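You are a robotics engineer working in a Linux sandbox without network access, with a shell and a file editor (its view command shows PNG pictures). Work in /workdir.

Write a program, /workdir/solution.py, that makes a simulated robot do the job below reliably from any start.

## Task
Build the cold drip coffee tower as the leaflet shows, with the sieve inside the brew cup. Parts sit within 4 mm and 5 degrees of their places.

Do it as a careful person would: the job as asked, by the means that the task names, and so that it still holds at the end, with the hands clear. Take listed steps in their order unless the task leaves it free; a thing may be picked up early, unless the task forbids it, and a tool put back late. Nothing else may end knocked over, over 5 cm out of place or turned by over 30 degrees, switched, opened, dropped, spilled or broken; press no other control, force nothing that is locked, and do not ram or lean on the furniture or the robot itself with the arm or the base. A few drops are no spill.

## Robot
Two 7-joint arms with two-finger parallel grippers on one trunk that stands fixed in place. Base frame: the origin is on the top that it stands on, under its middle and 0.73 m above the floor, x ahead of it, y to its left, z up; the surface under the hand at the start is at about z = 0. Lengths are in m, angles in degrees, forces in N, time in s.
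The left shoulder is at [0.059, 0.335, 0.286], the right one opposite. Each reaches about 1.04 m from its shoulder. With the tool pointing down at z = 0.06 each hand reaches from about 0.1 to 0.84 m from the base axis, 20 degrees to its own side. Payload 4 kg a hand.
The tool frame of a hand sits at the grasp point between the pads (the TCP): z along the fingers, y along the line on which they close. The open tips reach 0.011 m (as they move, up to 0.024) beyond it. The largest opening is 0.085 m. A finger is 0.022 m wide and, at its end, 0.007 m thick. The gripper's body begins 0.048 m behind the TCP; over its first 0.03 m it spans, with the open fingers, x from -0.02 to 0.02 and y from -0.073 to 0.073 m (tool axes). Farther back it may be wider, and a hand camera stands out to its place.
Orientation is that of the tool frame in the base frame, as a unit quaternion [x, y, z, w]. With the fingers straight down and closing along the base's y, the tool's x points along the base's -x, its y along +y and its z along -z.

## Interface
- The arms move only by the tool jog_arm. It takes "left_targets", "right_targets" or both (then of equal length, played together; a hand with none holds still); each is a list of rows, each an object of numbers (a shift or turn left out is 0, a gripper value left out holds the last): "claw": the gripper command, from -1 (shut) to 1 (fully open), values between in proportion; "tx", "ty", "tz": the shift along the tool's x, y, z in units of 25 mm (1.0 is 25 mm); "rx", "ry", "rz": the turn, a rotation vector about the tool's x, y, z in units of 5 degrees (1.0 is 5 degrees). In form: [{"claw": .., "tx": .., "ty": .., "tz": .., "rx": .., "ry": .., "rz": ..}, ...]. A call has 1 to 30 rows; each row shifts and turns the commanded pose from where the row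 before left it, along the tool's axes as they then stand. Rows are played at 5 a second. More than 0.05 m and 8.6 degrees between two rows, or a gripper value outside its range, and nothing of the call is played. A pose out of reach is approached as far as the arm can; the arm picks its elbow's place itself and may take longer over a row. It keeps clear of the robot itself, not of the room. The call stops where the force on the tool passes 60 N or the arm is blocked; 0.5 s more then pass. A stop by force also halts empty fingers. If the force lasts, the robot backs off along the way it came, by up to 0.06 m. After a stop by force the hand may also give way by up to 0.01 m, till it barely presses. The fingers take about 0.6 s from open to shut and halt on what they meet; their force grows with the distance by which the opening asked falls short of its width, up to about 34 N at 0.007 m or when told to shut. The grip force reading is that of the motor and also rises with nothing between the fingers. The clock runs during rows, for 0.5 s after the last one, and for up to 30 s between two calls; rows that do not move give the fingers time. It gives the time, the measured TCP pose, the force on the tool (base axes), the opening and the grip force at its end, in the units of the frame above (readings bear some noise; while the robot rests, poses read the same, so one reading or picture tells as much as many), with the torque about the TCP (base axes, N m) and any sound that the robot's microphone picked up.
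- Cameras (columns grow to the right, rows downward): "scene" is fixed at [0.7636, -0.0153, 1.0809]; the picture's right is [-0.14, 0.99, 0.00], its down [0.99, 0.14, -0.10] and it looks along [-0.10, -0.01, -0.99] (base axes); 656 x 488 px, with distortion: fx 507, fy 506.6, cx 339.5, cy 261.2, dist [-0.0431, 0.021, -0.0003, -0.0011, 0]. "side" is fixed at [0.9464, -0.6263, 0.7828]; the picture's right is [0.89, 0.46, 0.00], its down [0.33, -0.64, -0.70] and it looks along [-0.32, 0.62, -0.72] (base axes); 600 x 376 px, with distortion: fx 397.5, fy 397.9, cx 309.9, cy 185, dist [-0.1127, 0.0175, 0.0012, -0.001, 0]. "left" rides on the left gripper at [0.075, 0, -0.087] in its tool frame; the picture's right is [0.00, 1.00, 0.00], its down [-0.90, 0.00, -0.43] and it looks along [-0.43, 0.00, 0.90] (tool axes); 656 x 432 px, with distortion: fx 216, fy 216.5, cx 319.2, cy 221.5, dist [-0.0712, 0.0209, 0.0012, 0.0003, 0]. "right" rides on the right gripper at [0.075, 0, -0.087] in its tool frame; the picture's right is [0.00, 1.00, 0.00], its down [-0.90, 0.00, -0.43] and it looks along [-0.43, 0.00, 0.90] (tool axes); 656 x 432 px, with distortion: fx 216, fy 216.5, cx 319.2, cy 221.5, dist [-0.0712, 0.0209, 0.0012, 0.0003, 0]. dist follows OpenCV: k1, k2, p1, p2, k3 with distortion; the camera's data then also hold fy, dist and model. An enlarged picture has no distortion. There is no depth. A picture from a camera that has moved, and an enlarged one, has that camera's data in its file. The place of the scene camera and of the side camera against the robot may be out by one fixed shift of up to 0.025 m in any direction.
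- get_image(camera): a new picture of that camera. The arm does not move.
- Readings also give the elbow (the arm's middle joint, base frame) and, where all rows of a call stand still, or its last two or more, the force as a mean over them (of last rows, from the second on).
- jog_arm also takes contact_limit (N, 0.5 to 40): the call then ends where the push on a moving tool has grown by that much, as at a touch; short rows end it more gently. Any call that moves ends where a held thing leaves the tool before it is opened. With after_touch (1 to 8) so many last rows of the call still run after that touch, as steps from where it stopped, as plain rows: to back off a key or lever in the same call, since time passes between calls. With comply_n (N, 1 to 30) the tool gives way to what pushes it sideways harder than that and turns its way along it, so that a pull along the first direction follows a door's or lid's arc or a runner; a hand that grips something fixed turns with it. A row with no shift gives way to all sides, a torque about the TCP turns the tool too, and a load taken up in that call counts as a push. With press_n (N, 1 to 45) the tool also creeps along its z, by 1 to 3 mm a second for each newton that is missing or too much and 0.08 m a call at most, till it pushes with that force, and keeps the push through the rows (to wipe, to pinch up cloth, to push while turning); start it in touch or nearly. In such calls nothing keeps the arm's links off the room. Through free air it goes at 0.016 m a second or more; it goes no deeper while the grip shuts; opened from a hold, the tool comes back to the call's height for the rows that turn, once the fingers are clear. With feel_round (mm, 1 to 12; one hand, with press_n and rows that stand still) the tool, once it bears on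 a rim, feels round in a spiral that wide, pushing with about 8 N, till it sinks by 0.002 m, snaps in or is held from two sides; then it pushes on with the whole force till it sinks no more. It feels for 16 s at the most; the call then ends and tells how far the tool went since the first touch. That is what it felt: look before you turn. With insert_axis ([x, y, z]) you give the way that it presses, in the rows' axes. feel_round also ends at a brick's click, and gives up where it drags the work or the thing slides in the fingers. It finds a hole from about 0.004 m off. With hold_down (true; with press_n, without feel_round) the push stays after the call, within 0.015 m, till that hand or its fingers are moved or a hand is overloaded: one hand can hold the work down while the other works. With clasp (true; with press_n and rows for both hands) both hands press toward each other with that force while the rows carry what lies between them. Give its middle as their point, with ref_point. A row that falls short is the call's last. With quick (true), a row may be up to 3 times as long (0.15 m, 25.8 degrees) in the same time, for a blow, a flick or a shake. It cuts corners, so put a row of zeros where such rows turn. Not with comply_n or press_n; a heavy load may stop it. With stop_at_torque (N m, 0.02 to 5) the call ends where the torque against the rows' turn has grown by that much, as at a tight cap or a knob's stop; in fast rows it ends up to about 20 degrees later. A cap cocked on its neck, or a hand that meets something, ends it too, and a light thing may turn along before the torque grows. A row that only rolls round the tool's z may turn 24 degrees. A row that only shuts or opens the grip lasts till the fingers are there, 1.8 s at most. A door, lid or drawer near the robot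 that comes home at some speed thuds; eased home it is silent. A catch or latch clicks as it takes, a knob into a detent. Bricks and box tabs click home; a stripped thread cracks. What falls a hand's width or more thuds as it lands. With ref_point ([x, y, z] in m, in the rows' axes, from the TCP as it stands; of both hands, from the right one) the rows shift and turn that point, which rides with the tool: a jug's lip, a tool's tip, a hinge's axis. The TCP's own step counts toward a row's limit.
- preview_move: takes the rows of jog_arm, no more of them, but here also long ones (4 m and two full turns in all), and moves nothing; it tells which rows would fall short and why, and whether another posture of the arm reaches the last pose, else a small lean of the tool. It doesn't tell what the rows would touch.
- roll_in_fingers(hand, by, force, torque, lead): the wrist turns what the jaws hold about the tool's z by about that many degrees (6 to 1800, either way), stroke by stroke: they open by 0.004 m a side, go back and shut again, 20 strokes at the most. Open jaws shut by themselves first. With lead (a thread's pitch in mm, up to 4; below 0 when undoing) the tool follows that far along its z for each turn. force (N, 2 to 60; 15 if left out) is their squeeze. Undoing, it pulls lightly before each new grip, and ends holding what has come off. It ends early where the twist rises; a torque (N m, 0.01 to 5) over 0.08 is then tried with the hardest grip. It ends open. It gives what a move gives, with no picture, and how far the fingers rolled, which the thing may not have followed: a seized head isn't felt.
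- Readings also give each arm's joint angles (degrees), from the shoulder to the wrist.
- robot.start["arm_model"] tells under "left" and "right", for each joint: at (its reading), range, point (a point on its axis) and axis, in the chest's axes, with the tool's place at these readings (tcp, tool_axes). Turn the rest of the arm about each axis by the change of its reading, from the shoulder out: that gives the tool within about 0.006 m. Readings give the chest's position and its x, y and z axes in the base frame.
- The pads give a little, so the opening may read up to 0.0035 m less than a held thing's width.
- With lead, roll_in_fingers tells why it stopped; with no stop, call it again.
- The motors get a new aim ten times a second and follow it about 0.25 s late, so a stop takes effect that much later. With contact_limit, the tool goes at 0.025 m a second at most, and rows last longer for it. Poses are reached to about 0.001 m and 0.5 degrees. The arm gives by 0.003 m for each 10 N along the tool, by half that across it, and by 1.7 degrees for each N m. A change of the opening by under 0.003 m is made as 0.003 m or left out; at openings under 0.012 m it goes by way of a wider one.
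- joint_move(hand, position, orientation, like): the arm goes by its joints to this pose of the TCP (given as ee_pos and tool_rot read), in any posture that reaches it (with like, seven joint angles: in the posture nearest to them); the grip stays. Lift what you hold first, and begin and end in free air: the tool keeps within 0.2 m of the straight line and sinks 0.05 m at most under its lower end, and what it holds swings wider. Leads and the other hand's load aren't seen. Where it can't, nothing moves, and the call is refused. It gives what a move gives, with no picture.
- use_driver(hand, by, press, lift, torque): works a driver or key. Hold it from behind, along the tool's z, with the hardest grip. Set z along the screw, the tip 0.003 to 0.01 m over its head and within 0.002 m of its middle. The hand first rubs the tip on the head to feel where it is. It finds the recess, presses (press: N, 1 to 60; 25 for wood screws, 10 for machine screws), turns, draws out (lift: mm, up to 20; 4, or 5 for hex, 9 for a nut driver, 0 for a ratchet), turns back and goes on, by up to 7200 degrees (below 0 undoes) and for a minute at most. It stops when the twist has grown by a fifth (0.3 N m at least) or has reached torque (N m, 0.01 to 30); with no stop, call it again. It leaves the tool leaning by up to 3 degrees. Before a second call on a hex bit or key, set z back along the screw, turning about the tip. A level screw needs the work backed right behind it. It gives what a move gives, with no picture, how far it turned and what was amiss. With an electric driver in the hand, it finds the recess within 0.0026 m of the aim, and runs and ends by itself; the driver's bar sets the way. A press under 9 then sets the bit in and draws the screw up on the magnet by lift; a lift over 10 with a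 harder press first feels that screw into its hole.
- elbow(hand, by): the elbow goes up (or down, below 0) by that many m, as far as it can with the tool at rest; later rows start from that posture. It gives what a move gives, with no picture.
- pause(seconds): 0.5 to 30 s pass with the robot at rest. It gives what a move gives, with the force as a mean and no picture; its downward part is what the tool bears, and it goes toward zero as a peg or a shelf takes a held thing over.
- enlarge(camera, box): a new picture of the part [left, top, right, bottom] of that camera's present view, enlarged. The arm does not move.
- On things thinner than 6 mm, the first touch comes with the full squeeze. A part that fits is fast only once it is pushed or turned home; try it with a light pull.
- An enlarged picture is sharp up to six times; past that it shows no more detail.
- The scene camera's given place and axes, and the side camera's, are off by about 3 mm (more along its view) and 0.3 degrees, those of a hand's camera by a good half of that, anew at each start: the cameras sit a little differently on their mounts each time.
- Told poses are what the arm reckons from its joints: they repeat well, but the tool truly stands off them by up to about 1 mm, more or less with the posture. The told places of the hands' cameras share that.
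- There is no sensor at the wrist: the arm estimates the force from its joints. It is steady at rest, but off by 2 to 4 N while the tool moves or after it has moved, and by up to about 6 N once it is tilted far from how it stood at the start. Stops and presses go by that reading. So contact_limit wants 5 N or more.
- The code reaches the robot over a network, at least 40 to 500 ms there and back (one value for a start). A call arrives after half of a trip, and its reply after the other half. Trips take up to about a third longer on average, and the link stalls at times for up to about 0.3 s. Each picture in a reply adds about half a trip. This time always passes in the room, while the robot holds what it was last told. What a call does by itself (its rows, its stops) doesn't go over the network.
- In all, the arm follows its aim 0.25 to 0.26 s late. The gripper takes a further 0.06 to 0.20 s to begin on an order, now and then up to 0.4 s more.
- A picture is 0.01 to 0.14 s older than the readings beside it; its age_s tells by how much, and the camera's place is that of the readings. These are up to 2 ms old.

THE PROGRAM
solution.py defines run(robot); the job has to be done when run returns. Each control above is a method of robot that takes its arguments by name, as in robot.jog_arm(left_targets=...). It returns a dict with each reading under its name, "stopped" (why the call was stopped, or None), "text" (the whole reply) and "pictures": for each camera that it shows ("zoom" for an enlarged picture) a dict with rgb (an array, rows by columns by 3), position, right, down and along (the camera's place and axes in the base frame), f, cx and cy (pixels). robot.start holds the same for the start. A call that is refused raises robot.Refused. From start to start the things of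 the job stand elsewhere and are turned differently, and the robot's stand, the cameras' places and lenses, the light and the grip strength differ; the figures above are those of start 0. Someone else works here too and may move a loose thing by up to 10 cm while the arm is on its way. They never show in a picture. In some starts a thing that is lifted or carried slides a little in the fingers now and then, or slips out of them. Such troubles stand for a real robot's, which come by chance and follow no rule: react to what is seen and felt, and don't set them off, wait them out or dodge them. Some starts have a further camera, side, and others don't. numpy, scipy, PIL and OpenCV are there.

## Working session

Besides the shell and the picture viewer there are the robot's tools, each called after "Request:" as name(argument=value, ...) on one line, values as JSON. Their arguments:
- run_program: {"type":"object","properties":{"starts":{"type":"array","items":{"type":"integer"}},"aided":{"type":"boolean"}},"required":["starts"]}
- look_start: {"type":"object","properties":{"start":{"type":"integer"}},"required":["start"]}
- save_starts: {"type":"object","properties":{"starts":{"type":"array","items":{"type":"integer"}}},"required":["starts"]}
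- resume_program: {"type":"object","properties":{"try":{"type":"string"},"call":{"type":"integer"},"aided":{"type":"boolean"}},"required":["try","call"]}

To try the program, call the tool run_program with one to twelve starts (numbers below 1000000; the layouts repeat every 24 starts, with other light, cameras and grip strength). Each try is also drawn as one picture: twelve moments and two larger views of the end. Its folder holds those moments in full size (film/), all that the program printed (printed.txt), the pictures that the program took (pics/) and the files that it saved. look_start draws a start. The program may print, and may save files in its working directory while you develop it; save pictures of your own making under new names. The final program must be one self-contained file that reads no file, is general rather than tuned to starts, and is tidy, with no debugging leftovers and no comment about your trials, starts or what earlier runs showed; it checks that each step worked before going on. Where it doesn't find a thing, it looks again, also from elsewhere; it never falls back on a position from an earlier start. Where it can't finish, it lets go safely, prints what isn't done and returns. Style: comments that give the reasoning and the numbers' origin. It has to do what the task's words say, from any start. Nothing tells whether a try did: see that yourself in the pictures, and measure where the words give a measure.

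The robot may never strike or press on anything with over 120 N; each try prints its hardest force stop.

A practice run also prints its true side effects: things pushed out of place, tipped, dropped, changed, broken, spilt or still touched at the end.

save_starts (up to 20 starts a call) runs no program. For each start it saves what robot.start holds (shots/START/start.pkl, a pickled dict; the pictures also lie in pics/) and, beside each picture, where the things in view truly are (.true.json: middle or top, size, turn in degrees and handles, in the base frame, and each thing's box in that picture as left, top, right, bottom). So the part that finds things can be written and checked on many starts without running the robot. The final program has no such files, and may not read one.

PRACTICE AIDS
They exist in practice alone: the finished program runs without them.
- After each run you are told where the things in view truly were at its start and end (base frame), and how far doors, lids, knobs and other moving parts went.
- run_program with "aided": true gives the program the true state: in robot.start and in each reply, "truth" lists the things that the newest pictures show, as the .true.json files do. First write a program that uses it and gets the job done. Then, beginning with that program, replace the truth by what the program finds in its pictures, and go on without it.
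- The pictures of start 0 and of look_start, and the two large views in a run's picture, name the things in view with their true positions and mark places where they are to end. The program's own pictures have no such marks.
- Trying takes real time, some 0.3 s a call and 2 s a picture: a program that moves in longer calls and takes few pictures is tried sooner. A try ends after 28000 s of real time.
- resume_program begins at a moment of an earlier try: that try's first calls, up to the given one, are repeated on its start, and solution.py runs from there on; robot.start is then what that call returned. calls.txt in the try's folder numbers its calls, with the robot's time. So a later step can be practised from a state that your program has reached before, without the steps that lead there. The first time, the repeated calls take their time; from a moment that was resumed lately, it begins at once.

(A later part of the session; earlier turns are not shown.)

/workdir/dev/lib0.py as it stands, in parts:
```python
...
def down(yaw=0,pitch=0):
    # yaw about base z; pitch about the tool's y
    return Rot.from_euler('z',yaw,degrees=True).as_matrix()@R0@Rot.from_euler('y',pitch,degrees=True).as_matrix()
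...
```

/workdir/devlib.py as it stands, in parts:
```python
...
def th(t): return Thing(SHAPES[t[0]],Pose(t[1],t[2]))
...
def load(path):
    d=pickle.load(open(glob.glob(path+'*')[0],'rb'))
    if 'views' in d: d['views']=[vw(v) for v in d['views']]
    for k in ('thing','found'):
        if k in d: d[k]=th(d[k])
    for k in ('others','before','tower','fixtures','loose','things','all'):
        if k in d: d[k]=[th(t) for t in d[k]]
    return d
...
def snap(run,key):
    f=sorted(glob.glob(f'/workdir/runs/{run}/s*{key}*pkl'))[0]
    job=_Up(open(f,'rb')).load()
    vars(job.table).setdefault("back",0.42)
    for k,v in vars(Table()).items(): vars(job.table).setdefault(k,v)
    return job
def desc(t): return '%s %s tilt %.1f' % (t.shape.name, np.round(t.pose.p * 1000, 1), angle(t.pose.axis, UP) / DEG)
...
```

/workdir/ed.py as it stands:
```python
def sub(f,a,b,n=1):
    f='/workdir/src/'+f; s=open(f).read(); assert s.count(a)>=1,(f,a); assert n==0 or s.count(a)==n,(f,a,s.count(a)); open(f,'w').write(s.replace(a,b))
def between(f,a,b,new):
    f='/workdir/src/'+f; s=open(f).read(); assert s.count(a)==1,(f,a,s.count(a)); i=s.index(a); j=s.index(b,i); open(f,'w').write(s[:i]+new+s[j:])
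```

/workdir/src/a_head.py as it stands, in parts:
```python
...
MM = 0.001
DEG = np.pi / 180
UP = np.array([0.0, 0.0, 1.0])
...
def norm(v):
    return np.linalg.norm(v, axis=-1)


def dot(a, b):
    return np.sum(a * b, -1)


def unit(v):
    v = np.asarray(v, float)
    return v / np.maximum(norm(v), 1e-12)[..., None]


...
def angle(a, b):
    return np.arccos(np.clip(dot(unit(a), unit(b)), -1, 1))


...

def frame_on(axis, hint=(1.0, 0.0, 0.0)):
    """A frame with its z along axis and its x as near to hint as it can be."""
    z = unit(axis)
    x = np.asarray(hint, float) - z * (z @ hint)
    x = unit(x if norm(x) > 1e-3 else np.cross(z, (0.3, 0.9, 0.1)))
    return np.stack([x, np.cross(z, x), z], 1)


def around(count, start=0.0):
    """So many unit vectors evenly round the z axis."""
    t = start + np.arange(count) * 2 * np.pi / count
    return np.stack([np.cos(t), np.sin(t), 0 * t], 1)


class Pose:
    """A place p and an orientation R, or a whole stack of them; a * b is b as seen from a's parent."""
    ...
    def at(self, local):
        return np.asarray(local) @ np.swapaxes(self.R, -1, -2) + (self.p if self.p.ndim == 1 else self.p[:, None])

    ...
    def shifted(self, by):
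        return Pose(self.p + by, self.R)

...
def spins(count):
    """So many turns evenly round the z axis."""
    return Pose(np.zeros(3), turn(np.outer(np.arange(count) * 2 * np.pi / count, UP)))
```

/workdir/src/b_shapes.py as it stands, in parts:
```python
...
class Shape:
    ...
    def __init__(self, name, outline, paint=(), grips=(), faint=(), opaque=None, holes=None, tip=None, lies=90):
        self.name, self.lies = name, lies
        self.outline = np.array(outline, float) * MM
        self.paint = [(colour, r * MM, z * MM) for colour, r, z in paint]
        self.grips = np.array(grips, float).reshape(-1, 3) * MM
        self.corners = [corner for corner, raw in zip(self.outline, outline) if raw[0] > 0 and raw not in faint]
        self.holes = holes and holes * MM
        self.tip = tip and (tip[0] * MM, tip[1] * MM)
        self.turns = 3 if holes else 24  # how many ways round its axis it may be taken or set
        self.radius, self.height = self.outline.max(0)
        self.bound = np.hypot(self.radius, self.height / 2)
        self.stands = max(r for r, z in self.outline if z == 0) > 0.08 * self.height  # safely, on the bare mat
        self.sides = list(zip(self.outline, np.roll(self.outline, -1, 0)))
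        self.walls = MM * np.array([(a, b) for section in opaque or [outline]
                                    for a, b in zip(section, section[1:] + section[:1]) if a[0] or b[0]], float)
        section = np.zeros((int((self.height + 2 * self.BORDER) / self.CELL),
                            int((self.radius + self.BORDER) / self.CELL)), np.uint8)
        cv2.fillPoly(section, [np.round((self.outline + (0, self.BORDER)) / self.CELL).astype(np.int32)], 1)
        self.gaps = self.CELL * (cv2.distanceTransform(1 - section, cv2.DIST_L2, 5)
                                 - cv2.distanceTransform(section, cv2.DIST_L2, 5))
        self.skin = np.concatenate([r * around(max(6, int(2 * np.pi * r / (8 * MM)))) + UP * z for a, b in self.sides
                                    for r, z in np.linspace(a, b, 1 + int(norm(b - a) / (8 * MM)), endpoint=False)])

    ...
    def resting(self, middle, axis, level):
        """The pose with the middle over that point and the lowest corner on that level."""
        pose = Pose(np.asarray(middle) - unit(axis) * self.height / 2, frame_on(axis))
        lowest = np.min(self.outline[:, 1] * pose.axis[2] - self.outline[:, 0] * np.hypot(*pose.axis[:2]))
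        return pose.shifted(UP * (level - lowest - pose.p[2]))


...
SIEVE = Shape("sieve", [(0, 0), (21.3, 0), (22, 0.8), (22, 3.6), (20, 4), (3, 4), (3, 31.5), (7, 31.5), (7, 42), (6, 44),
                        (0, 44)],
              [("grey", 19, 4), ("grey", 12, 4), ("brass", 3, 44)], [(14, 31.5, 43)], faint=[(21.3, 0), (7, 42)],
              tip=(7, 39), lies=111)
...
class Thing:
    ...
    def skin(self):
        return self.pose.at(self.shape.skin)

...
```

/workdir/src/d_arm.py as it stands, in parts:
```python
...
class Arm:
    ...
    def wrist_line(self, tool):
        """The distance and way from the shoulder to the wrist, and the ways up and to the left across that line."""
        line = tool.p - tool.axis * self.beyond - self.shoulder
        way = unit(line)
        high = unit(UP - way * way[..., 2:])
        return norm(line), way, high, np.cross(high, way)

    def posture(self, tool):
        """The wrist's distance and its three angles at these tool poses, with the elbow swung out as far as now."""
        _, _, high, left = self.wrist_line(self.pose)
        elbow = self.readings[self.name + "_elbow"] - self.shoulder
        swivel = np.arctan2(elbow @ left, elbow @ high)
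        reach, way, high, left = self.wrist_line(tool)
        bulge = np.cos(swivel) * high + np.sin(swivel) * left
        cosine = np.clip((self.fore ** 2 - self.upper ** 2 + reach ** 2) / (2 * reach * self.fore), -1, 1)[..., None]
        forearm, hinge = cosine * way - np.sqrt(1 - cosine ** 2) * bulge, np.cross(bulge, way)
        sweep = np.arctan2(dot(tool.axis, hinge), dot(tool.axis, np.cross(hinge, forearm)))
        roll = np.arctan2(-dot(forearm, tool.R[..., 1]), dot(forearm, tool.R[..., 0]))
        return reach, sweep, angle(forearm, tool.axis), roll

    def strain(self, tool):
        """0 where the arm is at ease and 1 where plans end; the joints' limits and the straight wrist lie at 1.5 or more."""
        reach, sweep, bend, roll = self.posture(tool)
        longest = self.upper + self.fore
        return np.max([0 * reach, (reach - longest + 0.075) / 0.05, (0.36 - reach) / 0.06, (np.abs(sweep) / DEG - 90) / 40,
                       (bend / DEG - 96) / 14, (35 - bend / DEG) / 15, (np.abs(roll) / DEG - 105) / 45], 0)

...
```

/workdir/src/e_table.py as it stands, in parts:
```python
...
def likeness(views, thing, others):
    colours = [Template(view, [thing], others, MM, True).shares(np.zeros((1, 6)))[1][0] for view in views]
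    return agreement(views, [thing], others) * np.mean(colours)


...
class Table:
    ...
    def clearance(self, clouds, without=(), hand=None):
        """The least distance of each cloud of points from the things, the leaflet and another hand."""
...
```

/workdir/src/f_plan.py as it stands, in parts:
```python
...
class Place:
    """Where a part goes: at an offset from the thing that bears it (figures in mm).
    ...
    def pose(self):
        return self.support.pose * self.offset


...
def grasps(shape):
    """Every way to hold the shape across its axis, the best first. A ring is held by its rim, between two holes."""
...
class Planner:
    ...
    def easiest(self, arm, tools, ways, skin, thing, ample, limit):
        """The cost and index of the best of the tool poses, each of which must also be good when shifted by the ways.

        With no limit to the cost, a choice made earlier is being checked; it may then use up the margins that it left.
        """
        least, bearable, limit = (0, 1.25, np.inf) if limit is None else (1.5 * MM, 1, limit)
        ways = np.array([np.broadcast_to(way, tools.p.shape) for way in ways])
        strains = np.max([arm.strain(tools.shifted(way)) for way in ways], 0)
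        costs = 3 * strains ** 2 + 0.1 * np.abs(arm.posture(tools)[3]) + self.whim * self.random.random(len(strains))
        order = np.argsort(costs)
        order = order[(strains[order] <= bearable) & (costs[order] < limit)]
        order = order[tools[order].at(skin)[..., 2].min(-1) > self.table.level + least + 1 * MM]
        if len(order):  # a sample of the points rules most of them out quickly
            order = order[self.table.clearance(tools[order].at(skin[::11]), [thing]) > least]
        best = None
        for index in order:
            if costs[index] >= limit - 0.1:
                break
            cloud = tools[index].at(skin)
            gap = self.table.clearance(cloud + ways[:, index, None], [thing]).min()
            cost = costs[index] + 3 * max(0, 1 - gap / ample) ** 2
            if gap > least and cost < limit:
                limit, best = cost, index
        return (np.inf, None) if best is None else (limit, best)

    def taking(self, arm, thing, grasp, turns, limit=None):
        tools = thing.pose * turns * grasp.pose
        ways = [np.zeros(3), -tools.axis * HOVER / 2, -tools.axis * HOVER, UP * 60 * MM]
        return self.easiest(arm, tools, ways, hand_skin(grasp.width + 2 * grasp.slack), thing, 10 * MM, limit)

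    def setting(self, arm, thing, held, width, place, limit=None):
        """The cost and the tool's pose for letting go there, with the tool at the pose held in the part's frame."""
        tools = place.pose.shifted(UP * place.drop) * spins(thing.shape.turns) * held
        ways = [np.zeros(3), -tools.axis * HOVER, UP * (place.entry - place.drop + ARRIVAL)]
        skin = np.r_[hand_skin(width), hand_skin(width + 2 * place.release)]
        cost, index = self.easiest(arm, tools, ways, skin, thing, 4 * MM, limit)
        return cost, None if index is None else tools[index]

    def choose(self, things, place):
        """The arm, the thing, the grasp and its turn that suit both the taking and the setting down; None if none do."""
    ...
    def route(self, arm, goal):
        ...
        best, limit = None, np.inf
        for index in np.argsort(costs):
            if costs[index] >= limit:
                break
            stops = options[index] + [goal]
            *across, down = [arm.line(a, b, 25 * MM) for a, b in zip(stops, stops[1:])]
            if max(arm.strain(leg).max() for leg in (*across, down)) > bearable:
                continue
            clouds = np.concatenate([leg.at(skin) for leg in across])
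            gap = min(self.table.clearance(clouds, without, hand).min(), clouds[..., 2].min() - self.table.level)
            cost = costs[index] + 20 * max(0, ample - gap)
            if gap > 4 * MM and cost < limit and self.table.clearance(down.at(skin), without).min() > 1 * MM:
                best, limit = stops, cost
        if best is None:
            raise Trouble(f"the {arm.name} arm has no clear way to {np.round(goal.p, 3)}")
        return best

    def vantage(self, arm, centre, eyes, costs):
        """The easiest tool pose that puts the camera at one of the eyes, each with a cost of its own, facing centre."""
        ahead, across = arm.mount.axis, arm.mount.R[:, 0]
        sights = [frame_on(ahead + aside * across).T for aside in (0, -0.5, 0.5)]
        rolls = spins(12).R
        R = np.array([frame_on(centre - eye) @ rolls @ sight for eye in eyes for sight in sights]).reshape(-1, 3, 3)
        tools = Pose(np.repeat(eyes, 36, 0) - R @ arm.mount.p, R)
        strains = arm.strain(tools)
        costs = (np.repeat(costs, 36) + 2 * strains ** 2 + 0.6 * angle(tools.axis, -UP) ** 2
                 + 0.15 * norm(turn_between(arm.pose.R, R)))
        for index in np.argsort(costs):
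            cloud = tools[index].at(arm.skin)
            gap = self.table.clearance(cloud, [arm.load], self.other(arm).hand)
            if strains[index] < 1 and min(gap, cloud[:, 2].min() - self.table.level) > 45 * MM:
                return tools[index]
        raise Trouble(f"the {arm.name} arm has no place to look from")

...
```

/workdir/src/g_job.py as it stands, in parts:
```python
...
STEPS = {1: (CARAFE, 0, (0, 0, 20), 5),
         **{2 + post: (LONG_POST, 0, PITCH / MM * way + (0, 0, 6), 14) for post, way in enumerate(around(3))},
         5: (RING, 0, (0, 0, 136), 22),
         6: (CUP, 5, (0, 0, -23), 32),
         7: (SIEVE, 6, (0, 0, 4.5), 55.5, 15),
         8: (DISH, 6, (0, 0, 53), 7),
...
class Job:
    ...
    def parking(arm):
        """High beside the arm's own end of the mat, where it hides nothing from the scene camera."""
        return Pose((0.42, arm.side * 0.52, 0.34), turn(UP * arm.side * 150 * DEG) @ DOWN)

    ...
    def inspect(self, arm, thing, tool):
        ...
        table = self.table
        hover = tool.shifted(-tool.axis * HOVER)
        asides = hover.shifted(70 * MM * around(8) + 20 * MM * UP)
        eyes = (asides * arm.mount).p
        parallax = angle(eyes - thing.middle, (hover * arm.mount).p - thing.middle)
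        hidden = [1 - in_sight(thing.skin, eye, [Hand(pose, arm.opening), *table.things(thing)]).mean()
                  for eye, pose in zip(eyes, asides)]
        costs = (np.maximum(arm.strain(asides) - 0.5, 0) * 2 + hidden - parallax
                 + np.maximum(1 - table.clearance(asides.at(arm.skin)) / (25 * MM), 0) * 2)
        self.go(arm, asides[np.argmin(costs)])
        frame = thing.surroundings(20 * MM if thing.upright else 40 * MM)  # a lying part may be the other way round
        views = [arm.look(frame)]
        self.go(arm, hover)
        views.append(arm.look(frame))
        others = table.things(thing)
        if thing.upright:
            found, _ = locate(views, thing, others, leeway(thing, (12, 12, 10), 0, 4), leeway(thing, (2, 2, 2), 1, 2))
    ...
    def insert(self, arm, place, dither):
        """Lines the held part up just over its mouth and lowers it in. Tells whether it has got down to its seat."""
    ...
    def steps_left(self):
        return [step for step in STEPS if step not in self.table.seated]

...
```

```bash
cd /workdir && cat > e1.py <<'EOF'
from ed import *
sub('b_shapes.py','self.turns = 3 if holes else 24 ','self.turns = 3 if holes else 48 ')
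sub('b_shapes.py','''        pose = Pose(np.asarray(middle) - unit(axis) * self.height / 2, frame_on(axis))''','''        pose = Pose(np.asarray(middle) - unit(axis) * self.height / 2, frame_on(axis, UP))''')
sub('f_plan.py','self.table.level + least + 1 * MM]','self.table.level + least]')
EOF
python e1.py; python - <<'EOF'
import sys; sys.path.insert(0,'/workdir')
from devlib import *
print(frame_on(UP,UP), frame_on(-UP,UP), frame_on((1,0,0),UP))
EOF
(OMP_NUM_THREADS=1 timeout 570 python t36.py 24 026_start107,step14,15 026_start111,step14,15 > /tmp/a.txt 2>&1 &) ; OMP_NUM_THREADS=1 timeout 570 python t36.py 24 026_start109,step8,9 > /tmp/b.txt 2>&1; sleep 5; cat /tmp/a.txt; grep -E "NONE|##" /tmp/b.txt
```

```text
[[-0.9487 -0.3162  0.    ]
 [ 0.3162 -0.9487  0.    ]
 [ 0.      0.      1.    ]] [[ 0.9487 -0.3162 -0.    ]
 [-0.3162 -0.9487 -0.    ]
 [ 0.      0.     -1.    ]] [[ 0.  0.  1.]
 [ 0. -1.  0.]
 [ 1.  0.  0.]]
rod NONE [677.  86.] az 164 d 127 gap 1 None 19s
rod NONE [671.  84.] az 105 d 122 gap 12 None 16s
rod direct [690. 213.] az -110 d 197 gap 23 cost 8.2 w 16 1s
rod two [716.  82.] az -25 d 166 gap 11 cost 11.2 w 6 4s
rod NONE [640. 123.] az -37 d 102 gap 10 None 14s
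rod NONE [673. 116.] az -90 d 130 gap 4 None 15s
rod two [676.  40.] az -27 d 131 gap 4 cost 8.1 w 16 3s
rod direct [693. 174.] az 42 d 173 gap 16 cost 8.2 w 16 1s
rod direct [677.  99.] az -35 d 129 gap 13 cost 9.1 w 16 1s
rod two [662.  83.] az 103 d 113 gap 20 cost 7.8 w 16 12s
rod NONE [661.  58.] az -125 d 112 gap 10 None 14s
rod direct [506. -28.] az 180 d 112 gap 21 cost 6.4 w 16 1s
rod two [630. 156.] az 118 d 114 gap 26 cost 7.4 w 16 4s
rod NONE [635.  25.] az 30 d 98 gap 4 None 15s
short post NONE [555. 188.] az -17 d 112 gap 6 None 26s
short post NONE [622. 164.] az 151 d 114 gap 17 None 24s
## 026_start109 short post {'NONE': 2, 'two': 4, 'direct': 18}
```

```bash
cd /workdir && cat > e1.py <<'EOF'
from ed import *
sub('b_shapes.py','frame_on(axis, UP))','frame_on(axis))')
between('a_head.py','def frame_on(','def around(','''def frame_on(axis, hint=(0.01, 0.0, 1.0)):
    """A frame with its z along axis and its x as near to hint as it can be: upward, or else ahead."""
    z = unit(axis)
    x = np.asarray(hint, float) - z * (z @ hint)
    x = unit(x if norm(x) > 1e-3 else np.cross(z, (0.3, 0.9, 0.1)))
    return np.stack([x, np.cross(z, x), z], 1)


''')
# ---- the forearm
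between('d_arm.py','    def posture(self, tool):','    def strain(','''    def forearm(self, tool):
        """The wrist's distance, the forearm's way and the elbow's hinge at these tool poses, with the elbow as far out as now."""
        _, _, high, left = self.wrist_line(self.pose)
        elbow = self.readings[self.name + "_elbow"] - self.shoulder
        swivel = np.arctan2(elbow @ left, elbow @ high)
        reach, way, high, left = self.wrist_line(tool)
        bulge = np.cos(swivel) * high + np.sin(swivel) * left
        cosine = np.clip((self.fore ** 2 - self.upper ** 2 + reach ** 2) / (2 * reach * self.fore), -1, 1)[..., None]
        return reach, cosine * way - np.sqrt(1 - cosine ** 2) * bulge, np.cross(bulge, way)

    def cloud(self, tool, skin):
        """For each tool pose, the points of skin, followed by points round the forearm, which is about 90 mm thick."""
        _, way, hinge = self.forearm(tool)
        forearm = Pose(tool.p - tool.axis * self.beyond, np.stack([hinge, np.cross(way, hinge), way], -1))
        sleeve = np.concatenate([45 * MM * around(12) - UP * back for back in np.linspace(0, self.fore, 12)])
        return np.concatenate([tool.at(skin), forearm.at(sleeve)], -2)

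    def posture(self, tool):
        """The wrist's distance and its three angles at these tool poses."""
        reach, way, hinge = self.forearm(tool)
        sweep = np.arctan2(dot(tool.axis, hinge), dot(tool.axis, np.cross(hinge, way)))
        roll = np.arctan2(-dot(way, tool.R[..., 1]), dot(way, tool.R[..., 0]))
        return reach, sweep, angle(way, tool.axis), roll

''')
sub('f_plan.py','''            cloud = tools[index].at(skin)
            gap = self.table.clearance(cloud + ways[:, index, None], [thing]).min()
''','''            gap = self.table.clearance(arm.cloud(tools[index].shifted(ways[:, index]), skin), [thing]).min()
''')
sub('f_plan.py','clouds = np.concatenate([leg.at(skin) for leg in across])','clouds = np.concatenate([arm.cloud(leg, skin) for leg in across])')
sub('f_plan.py','self.table.clearance(down.at(skin), without)','self.table.clearance(arm.cloud(down, skin), without)')
sub('f_plan.py','cloud = tools[index].at(arm.skin)','cloud = arm.cloud(tools[index], arm.skin)')
sub('g_job.py','table.clearance(asides.at(arm.skin))','table.clearance(arm.cloud(asides, arm.skin))')
EOF
python e1.py; cat > t40.py <<'EOF'
# forearm gaps of the normal plans
from devlib import *
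import sys
for run in sys.argv[1:]:
  for f in sorted(glob.glob(f'runs/{run}/s*step*pkl')+glob.glob(f'runs/{run}/s*ready*pkl')):
    job=snap(run,os.path.basename(f)[1:5]); t=job.table
    if not job.steps_left(): continue
    step=job.steps_left()[0]; shape,support,*fig=STEPS[step]; place=Place(t.seated[support],*fig)
    for a in job.arms:
        p=job.parking(a); 
    t0=time.time(); ch=job.plan.choose([x for x in t.loose if x.shape is shape],place)
    if not ch: print(step,None); continue
    arm,th_,g,sp=ch; tool=(th_.pose*sp*g.pose)[0]; c,end=job.plan.setting(arm,th_,g.pose,g.width,place)
    e=np.zeros((0,3))
    print(run[-3:],step,shape.name,arm.name,'tilt %.0f cost %.1f'%(angle(g.pose.axis,-UP)/DEG,g.cost),'forearm gaps',[round(float(t.clearance(arm.cloud(x,e),[th_]))*1000) for x in (tool,end)],'low',[round(arm.cloud(x,e)[:,2].min()*1000) for x in (tool,end)],'%.1fs'%(time.time()-t0))
EOF
python t40.py 026_start107 026_start120 026_start111
```

```text
107 1 carafe left tilt 0 cost 0.1 forearm gaps [50, 50] low [363, 385] 0.3s
107 2 long post right tilt 8 cost 0.7 forearm gaps [50, 50] low [398, 404] 0.4s
107 3 long post right tilt 15 cost 0.9 forearm gaps [50, 50] low [390, 394] 0.3s
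107 4 long post right tilt 8 cost 0.7 forearm gaps [50, 50] low [397, 405] 0.0s
107 5 ring left tilt 0 cost 0.2 forearm gaps [50, 50] low [307, 429] 0.1s
107 6 cup right tilt 8 cost 1.6 forearm gaps [50, 50] low [339, 445] 0.2s
107 7 sieve left tilt 60 cost 6.7 forearm gaps [50, 50] low [182, 329] 7.1s
107 8 dish left tilt 0 cost 1.6 forearm gaps [50, 50] low [311, 470] 1.7s
107 9 short post left tilt 8 cost 0.7 forearm gaps [50, 50] low [352, 494] 0.5s
107 10 short post left tilt 0 cost 0.2 forearm gaps [50, 50] low [354, 497] 0.0s
107 11 short post left tilt 0 cost 0.2 forearm gaps [50, 50] low [353, 498] 0.0s
107 12 ring right tilt 0 cost 0.2 forearm gaps [50, 50] low [312, 522] 0.1s
107 13 reservoir left tilt 8 cost 0.7 forearm gaps [50, 50] low [375, 572] 0.3s
107 14 lid left tilt 8 cost 2.4 forearm gaps [50, 50] low [303, 590] 1.1s
107 15 rod left tilt 15 cost 3.4 forearm gaps [50, 50] low [376, 605] 2.7s
120 1 carafe right tilt 0 cost 0.1 forearm gaps [50, 50] low [373, 384] 0.0s
120 2 long post right tilt 0 cost 0.2 forearm gaps [50, 50] low [399, 408] 0.1s
120 3 long post right tilt 8 cost 0.7 forearm gaps [50, 50] low [398, 404] 0.1s
120 4 long post right tilt 8 cost 0.7 forearm gaps [50, 50] low [398, 409] 0.0s
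120 5 ring left tilt 0 cost 0.2 forearm gaps [50, 50] low [312, 433] 0.1s
120 6 cup right tilt 0 cost 0.9 forearm gaps [50, 50] low [342, 447] 0.0s
120 7 sieve right tilt 0 cost 3.1 forearm gaps [50, 50] low [340, 470] 2.9s
120 8 dish left tilt 0 cost 1.6 forearm gaps [50, 50] low [312, 470] 2.9s
120 9 short post left tilt 15 cost 0.9 forearm gaps [50, 50] low [347, 486] 0.6s
120 10 short post left tilt 8 cost 0.7 forearm gaps [50, 50] low [355, 496] 0.2s
120 11 short post left tilt 0 cost 0.2 forearm gaps [50, 50] low [356, 499] 0.0s
120 12 ring right tilt 0 cost 0.2 forearm gaps [50, 50] low [307, 524] 0.1s
120 13 reservoir right tilt 8 cost 0.7 forearm gaps [50, 50] low [369, 573] 0.1s
120 14 lid left tilt 22 cost 3.4 forearm gaps [50, 50] low [290, 588] 2.0s
120 15 rod left tilt 30 cost 3.3 forearm gaps [50, 50] low [348, 587] 3.4s
111 1 carafe right tilt 0 cost 0.1 forearm gaps [50, 50] low [374, 383] 0.0s
111 2 long post right tilt 8 cost 0.7 forearm gaps [50, 50] low [398, 405] 0.2s
111 3 long post right tilt 8 cost 0.7 forearm gaps [50, 50] low [398, 403] 0.2s
111 4 long post right tilt 0 cost 0.2 forearm gaps [50, 50] low [399, 408] 0.0s
111 5 ring left tilt 0 cost 0.2 forearm gaps [50, 50] low [306, 432] 0.1s
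111 6 cup right tilt 0 cost 0.9 forearm gaps [50, 50] low [340, 446] 0.0s
111 7 sieve left tilt 60 cost 6.7 forearm gaps [50, 50] low [184, 329] 6.3s
111 8 dish left tilt 0 cost 1.6 forearm gaps [50, 50] low [315, 471] 2.8s
111 9 short post left tilt 8 cost 0.7 forearm gaps [50, 50] low [354, 495] 0.3s
111 10 short post left tilt 0 cost 0.2 forearm gaps [50, 50] low [356, 498] 0.1s
111 11 short post left tilt 0 cost 0.2 forearm gaps [50, 50] low [356, 499] 0.0s
111 12 ring left tilt 0 cost 0.2 forearm gaps [50, 50] low [308, 523] 0.1s
111 13 reservoir left tilt 8 cost 0.7 forearm gaps [50, 50] low [379, 573] 0.1s
111 14 lid left tilt 8 cost 2.4 forearm gaps [50, 50] low [304, 600] 1.2s
111 15 rod left tilt 30 cost 3.3 forearm gaps [50, 50] low [348, 587] 2.8s
```

```bash
cd /workdir && grep -h "CHOOSE.*sieve" runs/02[3-6]*/log.txt runs/01[7-9]*/log.txt | cut -c1-150; python - <<'EOF'
import sys; sys.path.insert(0,'/workdir')
from devlib import *
job=snap('026_start107','step6'); t=job.table; shape,support,*fig=STEPS[7]; place=Place(t.seated[support],*fig)
x=[x for x in t.loose if x.shape is shape][0]
for g in grasps(SIEVE):
    if g.cost>8: break
    for arm in job.arms:
        st=job.plan.setting(arm,x,g.pose,g.width,place,np.inf)[0]
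        if st<99 and g.slack>0.005: print(arm.name,'tilt %.0f'%(angle(g.pose.axis,-UP)/DEG),np.round(g.pose.p*1000),'cost %.1f set %.1f take %.1f'%(g.cost,st,job.plan.taking(arm,x,g,spins(48),np.inf)[0]))
EOF
```

```text
 400.0 CHOOSE ('right', 'sieve [ 663.3 -194.9    7.8] tilt 0.0', 'tilt 0', array([ 0.  ,  0.  , 61.48]), 'slack', 0.008, 'cost 3.11') 2.3s
 426.7 CHOOSE ('right', 'sieve [ 702.1 -164.     7.7] tilt 0.0', 'tilt 0', array([ 0.  ,  0.  , 61.48]), 'slack', 0.008, 'cost 3.11') 2.7s
 464.0 CHOOSE ('right', 'sieve [ 695.7 -114.2    7.6] tilt 0.0', 'tilt 0', array([ 0.  ,  0.  , 61.48]), 'slack', 0.008, 'cost 3.11') 4.7s
 494.1 CHOOSE ('left', 'sieve [ 712.4 -127.1    8.6] tilt 0.0', 'tilt 60', array([-15.21,   0.  ,  56.74]), 'slack', 0.008, 'cost 6.71') 4.8s
 403.8 CHOOSE ('right', 'sieve [692.3 -86.2   8.8] tilt 0.0', 'tilt 0', array([ 0.  ,  0.  , 61.48]), 'slack', 0.008, 'cost 3.11') 4.6s
 413.6 CHOOSE ('right', 'sieve [ 692.5 -198.4    7.6] tilt 0.0', 'tilt 0', array([ 0.  ,  0.  , 61.48]), 'slack', 0.008, 'cost 3.11') 1.8s
 524.6 CHOOSE ('left', 'sieve [ 713.4 -126.8    7.6] tilt 0.0', 'tilt 60', array([-15.21,   0.  ,  56.74]), 'slack', 0.008, 'cost 6.71') 5.0s
 392.6 CHOOSE ('right', 'sieve [ 696.2 -113.8    7.6] tilt 0.0', 'tilt 0', array([ 0.  ,  0.  , 61.48]), 'slack', 0.008, 'cost 3.11') 4.5s
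 439.0 CHOOSE ('right', 'sieve [730.5 -79.1   8.9] tilt 0.0', 'tilt 60', array([15.21,  0.  , 56.74]), 'slack', 0.008, 'cost 6.71') 4.9s
 549.9 CHOOSE ('right', 'sieve [ 675.4 -217.9    8.3] tilt 0.0', 'tilt 0', array([ 0.  ,  0.  , 61.48]), 'slack', 0.008, 'cost 3.11') 2.2s
 457.7 CHOOSE ('right', 'sieve [695.4 -75.4   7.4] tilt 0.0', 'tilt 60', array([-15.21,   0.  ,  56.74]), 'slack', 0.008, 'cost 6.71') 4.9s
 534.3 CHOOSE ('right', 'sieve [ 675.1 -217.8    8.3] tilt 0.0', 'tilt 0', array([ 0.  ,  0.  , 61.48]), 'slack', 0.008, 'cost 3.11') 2.0s
 492.5 CHOOSE ('right', 'sieve [733.  -74.   10.7] tilt 0.0', 'tilt 60', array([-15.21,   0.  ,  56.74]), 'slack', 0.008, 'cost 6.71') 4.8s
 628.3 CHOOSE ('right', 'sieve [ 712.  -126.9    7.8] tilt 0.0', 'tilt 0', array([ 0.  ,  0.  , 61.48]), 'slack', 0.008, 'cost 3.11') 7.3s
 493.9 CHOOSE ('right', 'sieve [719.4  14.    9.6] tilt 0.0', 'tilt 60', array([-15.21,   0.  ,  56.74]), 'slack', 0.008, 'cost 6.71') 5.5s
 411.3 CHOOSE ('right', 'sieve [ 692.1 -197.9    9.3] tilt 0.0', 'tilt 0', array([ 0.  ,  0.  , 61.48]), 'slack', 0.008, 'cost 3.11') 3.4s
 435.6 CHOOSE ('right', 'sieve [729.9 -78.5   8.2] tilt 0.0', 'tilt 60', array([15.21,  0.  , 56.74]), 'slack', 0.008, 'cost 6.71') 7.3s
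 457.3 CHOOSE ('right', 'sieve [728.5 -52.8   9. ] tilt 0.0', 'tilt 60', array([-15.21,   0.  ,  56.74]), 'slack', 0.008, 'cost 6.71') 8.6s
 437.8 CHOOSE ('right', 'sieve [ 690.7 -217.     7.7] tilt 0.0', 'tilt 0', array([ 0.  ,  0.  , 61.48]), 'slack', 0.008, 'cost 3.11') 3.5s
 498.6 CHOOSE ('right', 'sieve [ 733.1 -169.3    8.7] tilt 0.0', 'tilt 60', array([15.21,  0.  , 56.74]), 'slack', 0.008, 'cost 6.71') 6.7s
 431.2 CHOOSE ('right', 'sieve [676.9 -74.    9.1] tilt 0.0', 'tilt 0', array([ 0.  ,  0.  , 61.48]), 'slack', 0.008, 'cost 3.11') 7.4s
 474.8 CHOOSE ('right', 'sieve [ 661.9 -114.7    7.6] tilt 0.0', 'tilt 0', array([ 0.  ,  0.  , 61.48]), 'slack', 0.008, 'cost 3.11') 7.7s
 431.6 CHOOSE ('right', 'sieve [674.2 -30.2   7.9] tilt 0.0', 'tilt 0', array([ 0.  ,  0.  , 61.48]), 'slack', 0.008, 'cost 3.11') 6.9s
 425.2 CHOOSE ('right', 'sieve [692.2 -52.6   8.6] tilt 0.0', 'tilt 60', array([-15.21,   0.  ,  56.74]), 'slack', 0.008, 'cost 6.71') 9.7s
 517.1 CHOOSE ('right', 'sieve [ 692.6 -128.8    8.2] tilt 0.0', 'tilt 0', array([ 0.  ,  0.  , 61.48]), 'slack', 0.008, 'cost 3.11') 5.5s
 436.4 CHOOSE ('right', 'sieve [733.9  22.7   8.3] tilt 0.0', 'tilt 60', array([-15.21,   0.  ,  56.74]), 'slack', 0.008, 'cost 6.71') 9.6s
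left tilt 0 [ 0.  0. 61.] cost 3.1 set 0.4 take inf
right tilt 0 [ 0.  0. 61.] cost 3.1 set 3.3 take 2.8
left tilt 60 [15.  0. 57.] cost 6.7 set 1.7 take 0.6
right tilt 60 [15.  0. 57.] cost 6.7 set 1.2 take 1.0
left tilt 60 [-15.   0.  57.] cost 6.7 set 1.0 take 0.7
right tilt 60 [-15.   0.  57.] cost 6.7 set 1.0 take 1.3
```

```bash
cd /workdir && cat > t41.py <<'EOF'
# likeness of two-view inspections of parts that were not upright
from devlib import *
for f in sorted(glob.glob('runs/0[12]*/d*_loc_*.pkl')):
    if os.path.getsize(f)<1: continue
    try: d=pickle.load(open(f,'rb'))
    except Exception: continue
    if len(d['views'])!=2 or d['views'][0]['name']!=d['views'][1]['name']: continue
    if int(f[5:8])<17: continue
    x=th(d['found'])
    if x.upright and x.pose.p[2]<0.025 and min(norm(x.pose.p[:2]-th(o).pose.p[:2]) for o in d['others'])<0.01 and 'start107' not in f: continue
    d=load(f[:-4]); L=[likeness([v],x,d['others']) for v in d['views']]
    if not x.upright or min(L)<0.5: print(f[5:-4],desc(x),np.round(L,2),'low %.0f'%(x.skin[:,2].min()*1000))
EOF
timeout 550 python t41.py | cut -c1-150
```

```text
017_start0/d003_loc_reservoir reservoir [526.  118.3  32. ] tilt 81.6 [0.57 0.41] low 7
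017_start0/d004_loc_reservoir reservoir [525.6 118.4  31.9] tilt 80.8 [0.72 0.55] low 7
017_start0/d008_loc_reservoir reservoir [540.6 143.1  26.7] tilt 73.5 [0.45 0.63] low 6
017_start0/d009_loc_reservoir reservoir [540.5 143.2  26.6] tilt 73.5 [0.45 0.63] low 6
017_start0/d072_loc_short_post short post [695.4 224.8   7.3] tilt 0.3 [0.47 0.57] low 7
017_start10/d070_loc_short_post short post [660.2 274.8  19. ] tilt 89.6 [0.7  0.74] low 8
017_start10/d071_loc_short_post short post [660.3 274.7  19.1] tilt 89.8 [0.73 0.74] low 8
017_start11/d003_loc_reservoir reservoir [531.9 203.2  38.7] tilt 91.6 [0.65 0.43] low 6
017_start11/d004_loc_reservoir reservoir [531.4 203.3  37.3] tilt 90.0 [0.65 0.56] low 7
017_start11/d006_loc_reservoir reservoir [733.1 -16.2  39.6] tilt 93.9 [0.33 0.43] low 3
017_start11/d007_loc_reservoir reservoir [734.1 -16.5  37. ] tilt 89.5 [0.68 0.7 ] low 7
017_start11/d008_loc_reservoir reservoir [733.6 -16.3  37.3] tilt 89.5 [0.62 0.6 ] low 8
017_start11/d009_loc_reservoir reservoir [732.9 -16.4  35.3] tilt 87.6 [0.65 0.66] low 7
018_start16/d079_loc_short_post short post [602.3 203.1  18.9] tilt 89.5 [0.58 0.6 ] low 8
018_start16/d080_loc_short_post short post [602.2 203.   19.2] tilt 89.6 [0.57 0.61] low 9
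018_start16/d081_loc_short_post short post [602.  203.2  18.8] tilt 89.5 [0.68 0.66] low 8
018_start16/d082_loc_short_post short post [601.9 203.3  18.9] tilt 89.5 [0.68 0.66] low 8
018_start16/d090_loc_short_post short post [685.3 271.6  18.7] tilt 89.9 [0.73 0.77] low 8
018_start16/d091_loc_short_post short post [685.3 271.6  18.8] tilt 89.9 [0.75 0.77] low 8
023_start59/d003_loc_reservoir reservoir [651.5 143.4  31. ] tilt 85.4 [0.37 0.4 ] low 4
023_start59/d004_loc_reservoir reservoir [651.4 146.7  38.5] tilt 90.1 [0.49 0.53] low 8
023_start59/d005_loc_reservoir reservoir [651.6 146.3  38.1] tilt 89.4 [0.4  0.42] low 9
023_start59/d006_loc_reservoir reservoir [651.7 146.3  38.3] tilt 89.6 [0.41 0.42] low 9
024_start100/d003_loc_reservoir reservoir [491.9 211.4  18.5] tilt 58.2 [0.61 0.71] low 7
024_start52/d003_loc_reservoir reservoir [493.1 209.6  19.2] tilt 58.3 [0.71 0.74] low 7
024_start59/d003_loc_reservoir reservoir [531.9 204.1  38.8] tilt 90.1 [0.57 0.63] low 9
024_start59/d004_loc_reservoir reservoir [532.9 203.6  38.7] tilt 89.9 [0.65 0.58] low 9
024_start59/d006_loc_reservoir reservoir [730.7 -14.4  39.6] tilt 90.5 [0.72 0.59] low 9
024_start59/d007_loc_reservoir reservoir [730.8 -13.8  39.2] tilt 89.6 [0.66 0.65] low 9
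024_start59/d008_loc_reservoir reservoir [731.3 -14.   38.9] tilt 89.8 [0.65 0.76] low 9
024_start72/d003_loc_reservoir reservoir [525.6 119.4  32.9] tilt 81.2 [0.69 0.6 ] low 8
024_start83/d003_loc_reservoir reservoir [531.6 203.5  37.2] tilt 90.0 [0.57 0.61] low 7
024_start83/d004_loc_reservoir reservoir [532.2 203.3  37.7] tilt 90.0 [0.59 0.56] low 8
024_start83/d006_loc_reservoir reservoir [730.6 -15.   37.5] tilt 90.1 [0.73 0.57] low 7
024_start83/d007_loc_reservoir reservoir [730.  -13.6  37.9] tilt 88.9 [0.72 0.68] low 9
024_start83/d008_loc_reservoir reservoir [730.7 -13.9  37.3] tilt 89.5 [0.65 0.78] low 8
024_start96/d003_loc_reservoir reservoir [525.5 118.8  33.3] tilt 81.1 [0.67 0.62] low 8
025_start59/d023_loc_short_post short post [634.5 -25.2 111.9] tilt 165.6 [0.42 0.46] low 15
025_start59/d029_loc_short_post short post [613.1  -5.7  24.2] tilt 5.0 [0.4  0.41] low 23
025_start59/d030_loc_short_post short post [603.4  10.4  30. ] tilt 4.9 [0.41 0.31] low 29
025_start59/d034_loc_short_post short post [614.   -1.6  23.4] tilt 2.4 [0.43 0.39] low 23
025_start59/d035_loc_short_post short post [603.4  17.5  25. ] tilt 2.6 [0.44 0.29] low 24
025_start59/d039_loc_short_post short post [622.1 -26.6  34.7] tilt 2.3 [0.26 0.57] low 34
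025_start59/d043_loc_short_post short post [529.  218.5  13.3] tilt 86.6 [0.81 0.83] low 2
026_start107/d003_loc_reservoir reservoir [530.5 203.5  38.2] tilt 90.4 [0.58 0.7 ] low 7
026_start107/d004_loc_reservoir reservoir [530.9 203.3  37.5] tilt 90.1 [0.68 0.66] low 7
026_start107/d006_loc_reservoir reservoir [731.3 -19.2  37.9] tilt 89.6 [0.69 0.73] low 8
026_start107/d007_loc_reservoir reservoir [731.3 -19.7  38.3] tilt 90.1 [0.65 0.65] low 8
026_start107/d105_loc_rod rod [703.4 139.1   7.1] tilt 1.0 [0.39 0.1 ] low 7
026_start107/d109_loc_rod rod [546.3 242.3   9.7] tilt 82.9 [0.66 0.73] low 8
026_start107/d110_loc_rod rod [547.  241.8  12. ] tilt 85.7 [0.8  0.81] low 10
026_start107/d112_loc_rod rod [715.3 107.7   6.9] tilt 1.3 [0.03 0.25] low 7
026_start107/d116_loc_rod rod [546.4 242.2  11.2] tilt 87.1 [0.68 0.8 ] low 8
026_start107/d117_loc_rod rod [546.7 241.4  10.1] tilt 85.6 [0.71 0.63] low 8
026_start107/d121_loc_rod rod [546.6 235.2  -4.8] tilt 77.5 [0.53 0.8 ] low -6
026_start109/d071_loc_short_post short post [614.4  52.1  22.5] tilt 16.4 [0.4  0.45] low 19
026_start109/d075_loc_short_post short post [602.4  30.8  52.8] tilt 150.5 [0.37 0.33] low -35
026_start109/d079_loc_short_post short post [579.2 127.8 113.4] tilt 179.8 [0.73 0.7 ] low 14
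026_start109/d080_loc_short_post short post [580.3 129.2 113.1] tilt 179.8 [0.45 0.67] low 14
026_start109/d082_loc_short_post short post [580.3 129.2 113.1] tilt 179.8 [0. 0.] low 14
026_start109/d085_loc_short_post short post [636.4 208.7  15.1] tilt 88.0 [0.77 0.77] low 4
026_start109/d086_loc_short_post short post [637.6 207.2  13.3] tilt 87.3 [0.59 0.75] low 2
026_start109/d090_loc_short_post short post [641.9 137.5   7.4] tilt 0.1 [0.21 0.26] low 7
026_start109/d094_loc_short_post short post [637.2 211.   16.7] tilt 88.8 [0.71 0.8 ] low 6
026_start109/d095_loc_short_post short post [638.2 212.   18.1] tilt 89.5 [0.81 0.76] low 7
026_start109/d097_loc_short_post short post [652.6 256.9  19. ] tilt 89.9 [0.71 0.73] low 8
026_start109/d145_loc_cup cup [ 515.  -246.9   22.5] tilt 99.1 [0.24 0.14] low -15
026_start109/d150_loc_cup cup [ 506.8 -169.6   26.6] tilt 80.3 [0.06 0.44] low 1
026_start109/d155_loc_cup cup [ 456.  -185.7   19.5] tilt 77.8 [0.42 0.37] low -5
026_start109/d158_loc_cup cup [812.1 165.   -4. ] tilt 80.5 [0.09 0.17] low -30
026_start109/d162_loc_cup cup [747.3 274.8  -5. ] tilt 89.5 [0.56 0.55] low -36
026_start109/d166_loc_cup cup [743.  230.6  32.3] tilt 89.5 [0.13 0.39] low 1
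026_start109/d170_loc_cup cup [747.3 225.4 -11. ] tilt 89.5 [0.53 0.45] low -43
026_start111/d115_loc_cup cup [401.9  63.9  38.1] tilt 82.1 [0.11 0.11] low 11
026_start111/d119_loc_cup cup [387.2  47.   68.9] tilt 132.4 [0.26 0.28] low 9
026_start111/d123_loc_cup cup [397.   56.3  64.9] tilt 158.9 [0.28 0.4 ] low -0
026_start111/d126_loc_cup cup [744.3 320.   29.2] tilt 89.8 [0.15 0.45] low -2
026_start111/d130_loc_cup cup [812.8 173.8 -17.7] tilt 86.1 [0.1  0.57] low -47
026_start111/d134_loc_cup cup [748.4 192.8 -10.1] tilt 89.7 [0.52 0.47] low -42
026_start111/d138_loc_cup cup [748.7 190.7  -3.4] tilt 89.9 [0.41 0.6 ] low -35
026_start120/d003_loc_reservoir reservoir [525.6 118.7  33.7] tilt 81.2 [0.73 0.68] low 9
026_start120/d118_loc_dish dish [ 391.  -473.8   34.4] tilt 83.4 [0.2  0.64] low 8
026_start120/d122_loc_dish dish [ 431.1 -460.5   21.2] tilt 83.5 [0.05 0.23] low -5
026_start120/d126_loc_dish dish [ 412.2 -462.7   36.1] tilt 89.2 [0.23 0.22] low 9
026_start120/d129_loc_dish dish [ 536.9 -461.8   58.3] tilt 88.8 [0.23 0.27] low 31
026_start120/d133_loc_dish dish [ 436.5 -477.2   -5.9] tilt 85.6 [0.29 0.51] low -32
026_start120/d137_loc_dish dish [ 579.  -479.8   29.7] tilt 122.7 [0.27 0.24] low -5
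026_start120/d141_loc_dish dish [ 592.  -504.8   20.5] tilt 76.8 [0.08 0.15] low -4
026_start124/d003_loc_reservoir reservoir [492.2 210.   18.6] tilt 58.2 [0.69 0.71] low 7
026_start124/d117_loc_cup cup [ 510.9 -247.7   20.1] tilt 98.5 [0.28 0.14] low -17
026_start124/d122_loc_cup cup [ 455.1 -218.1   14.9] tilt 77.0 [0.39 0.48] low -10
026_start124/d127_loc_cup cup [ 500.1 -171.5   -3.1] tilt 79.7 [0.07 0.38] low -29
026_start124/d130_loc_cup cup [ 577.4 -351.6    1.2] tilt 76.0 [0.19 0.46] low -24
026_start124/d135_loc_cup cup [ 516.5 -172.8  -13.5] tilt 81.2 [0.07 0.34] low -40
026_start124/d140_loc_cup cup [ 457.2 -232.6   23.1] tilt 77.2 [0.22 0.49] low -2
026_start124/d145_loc_cup cup [ 498.4 -236.3   13.7] tilt 87.0 [0.47 0.07] low -16
```

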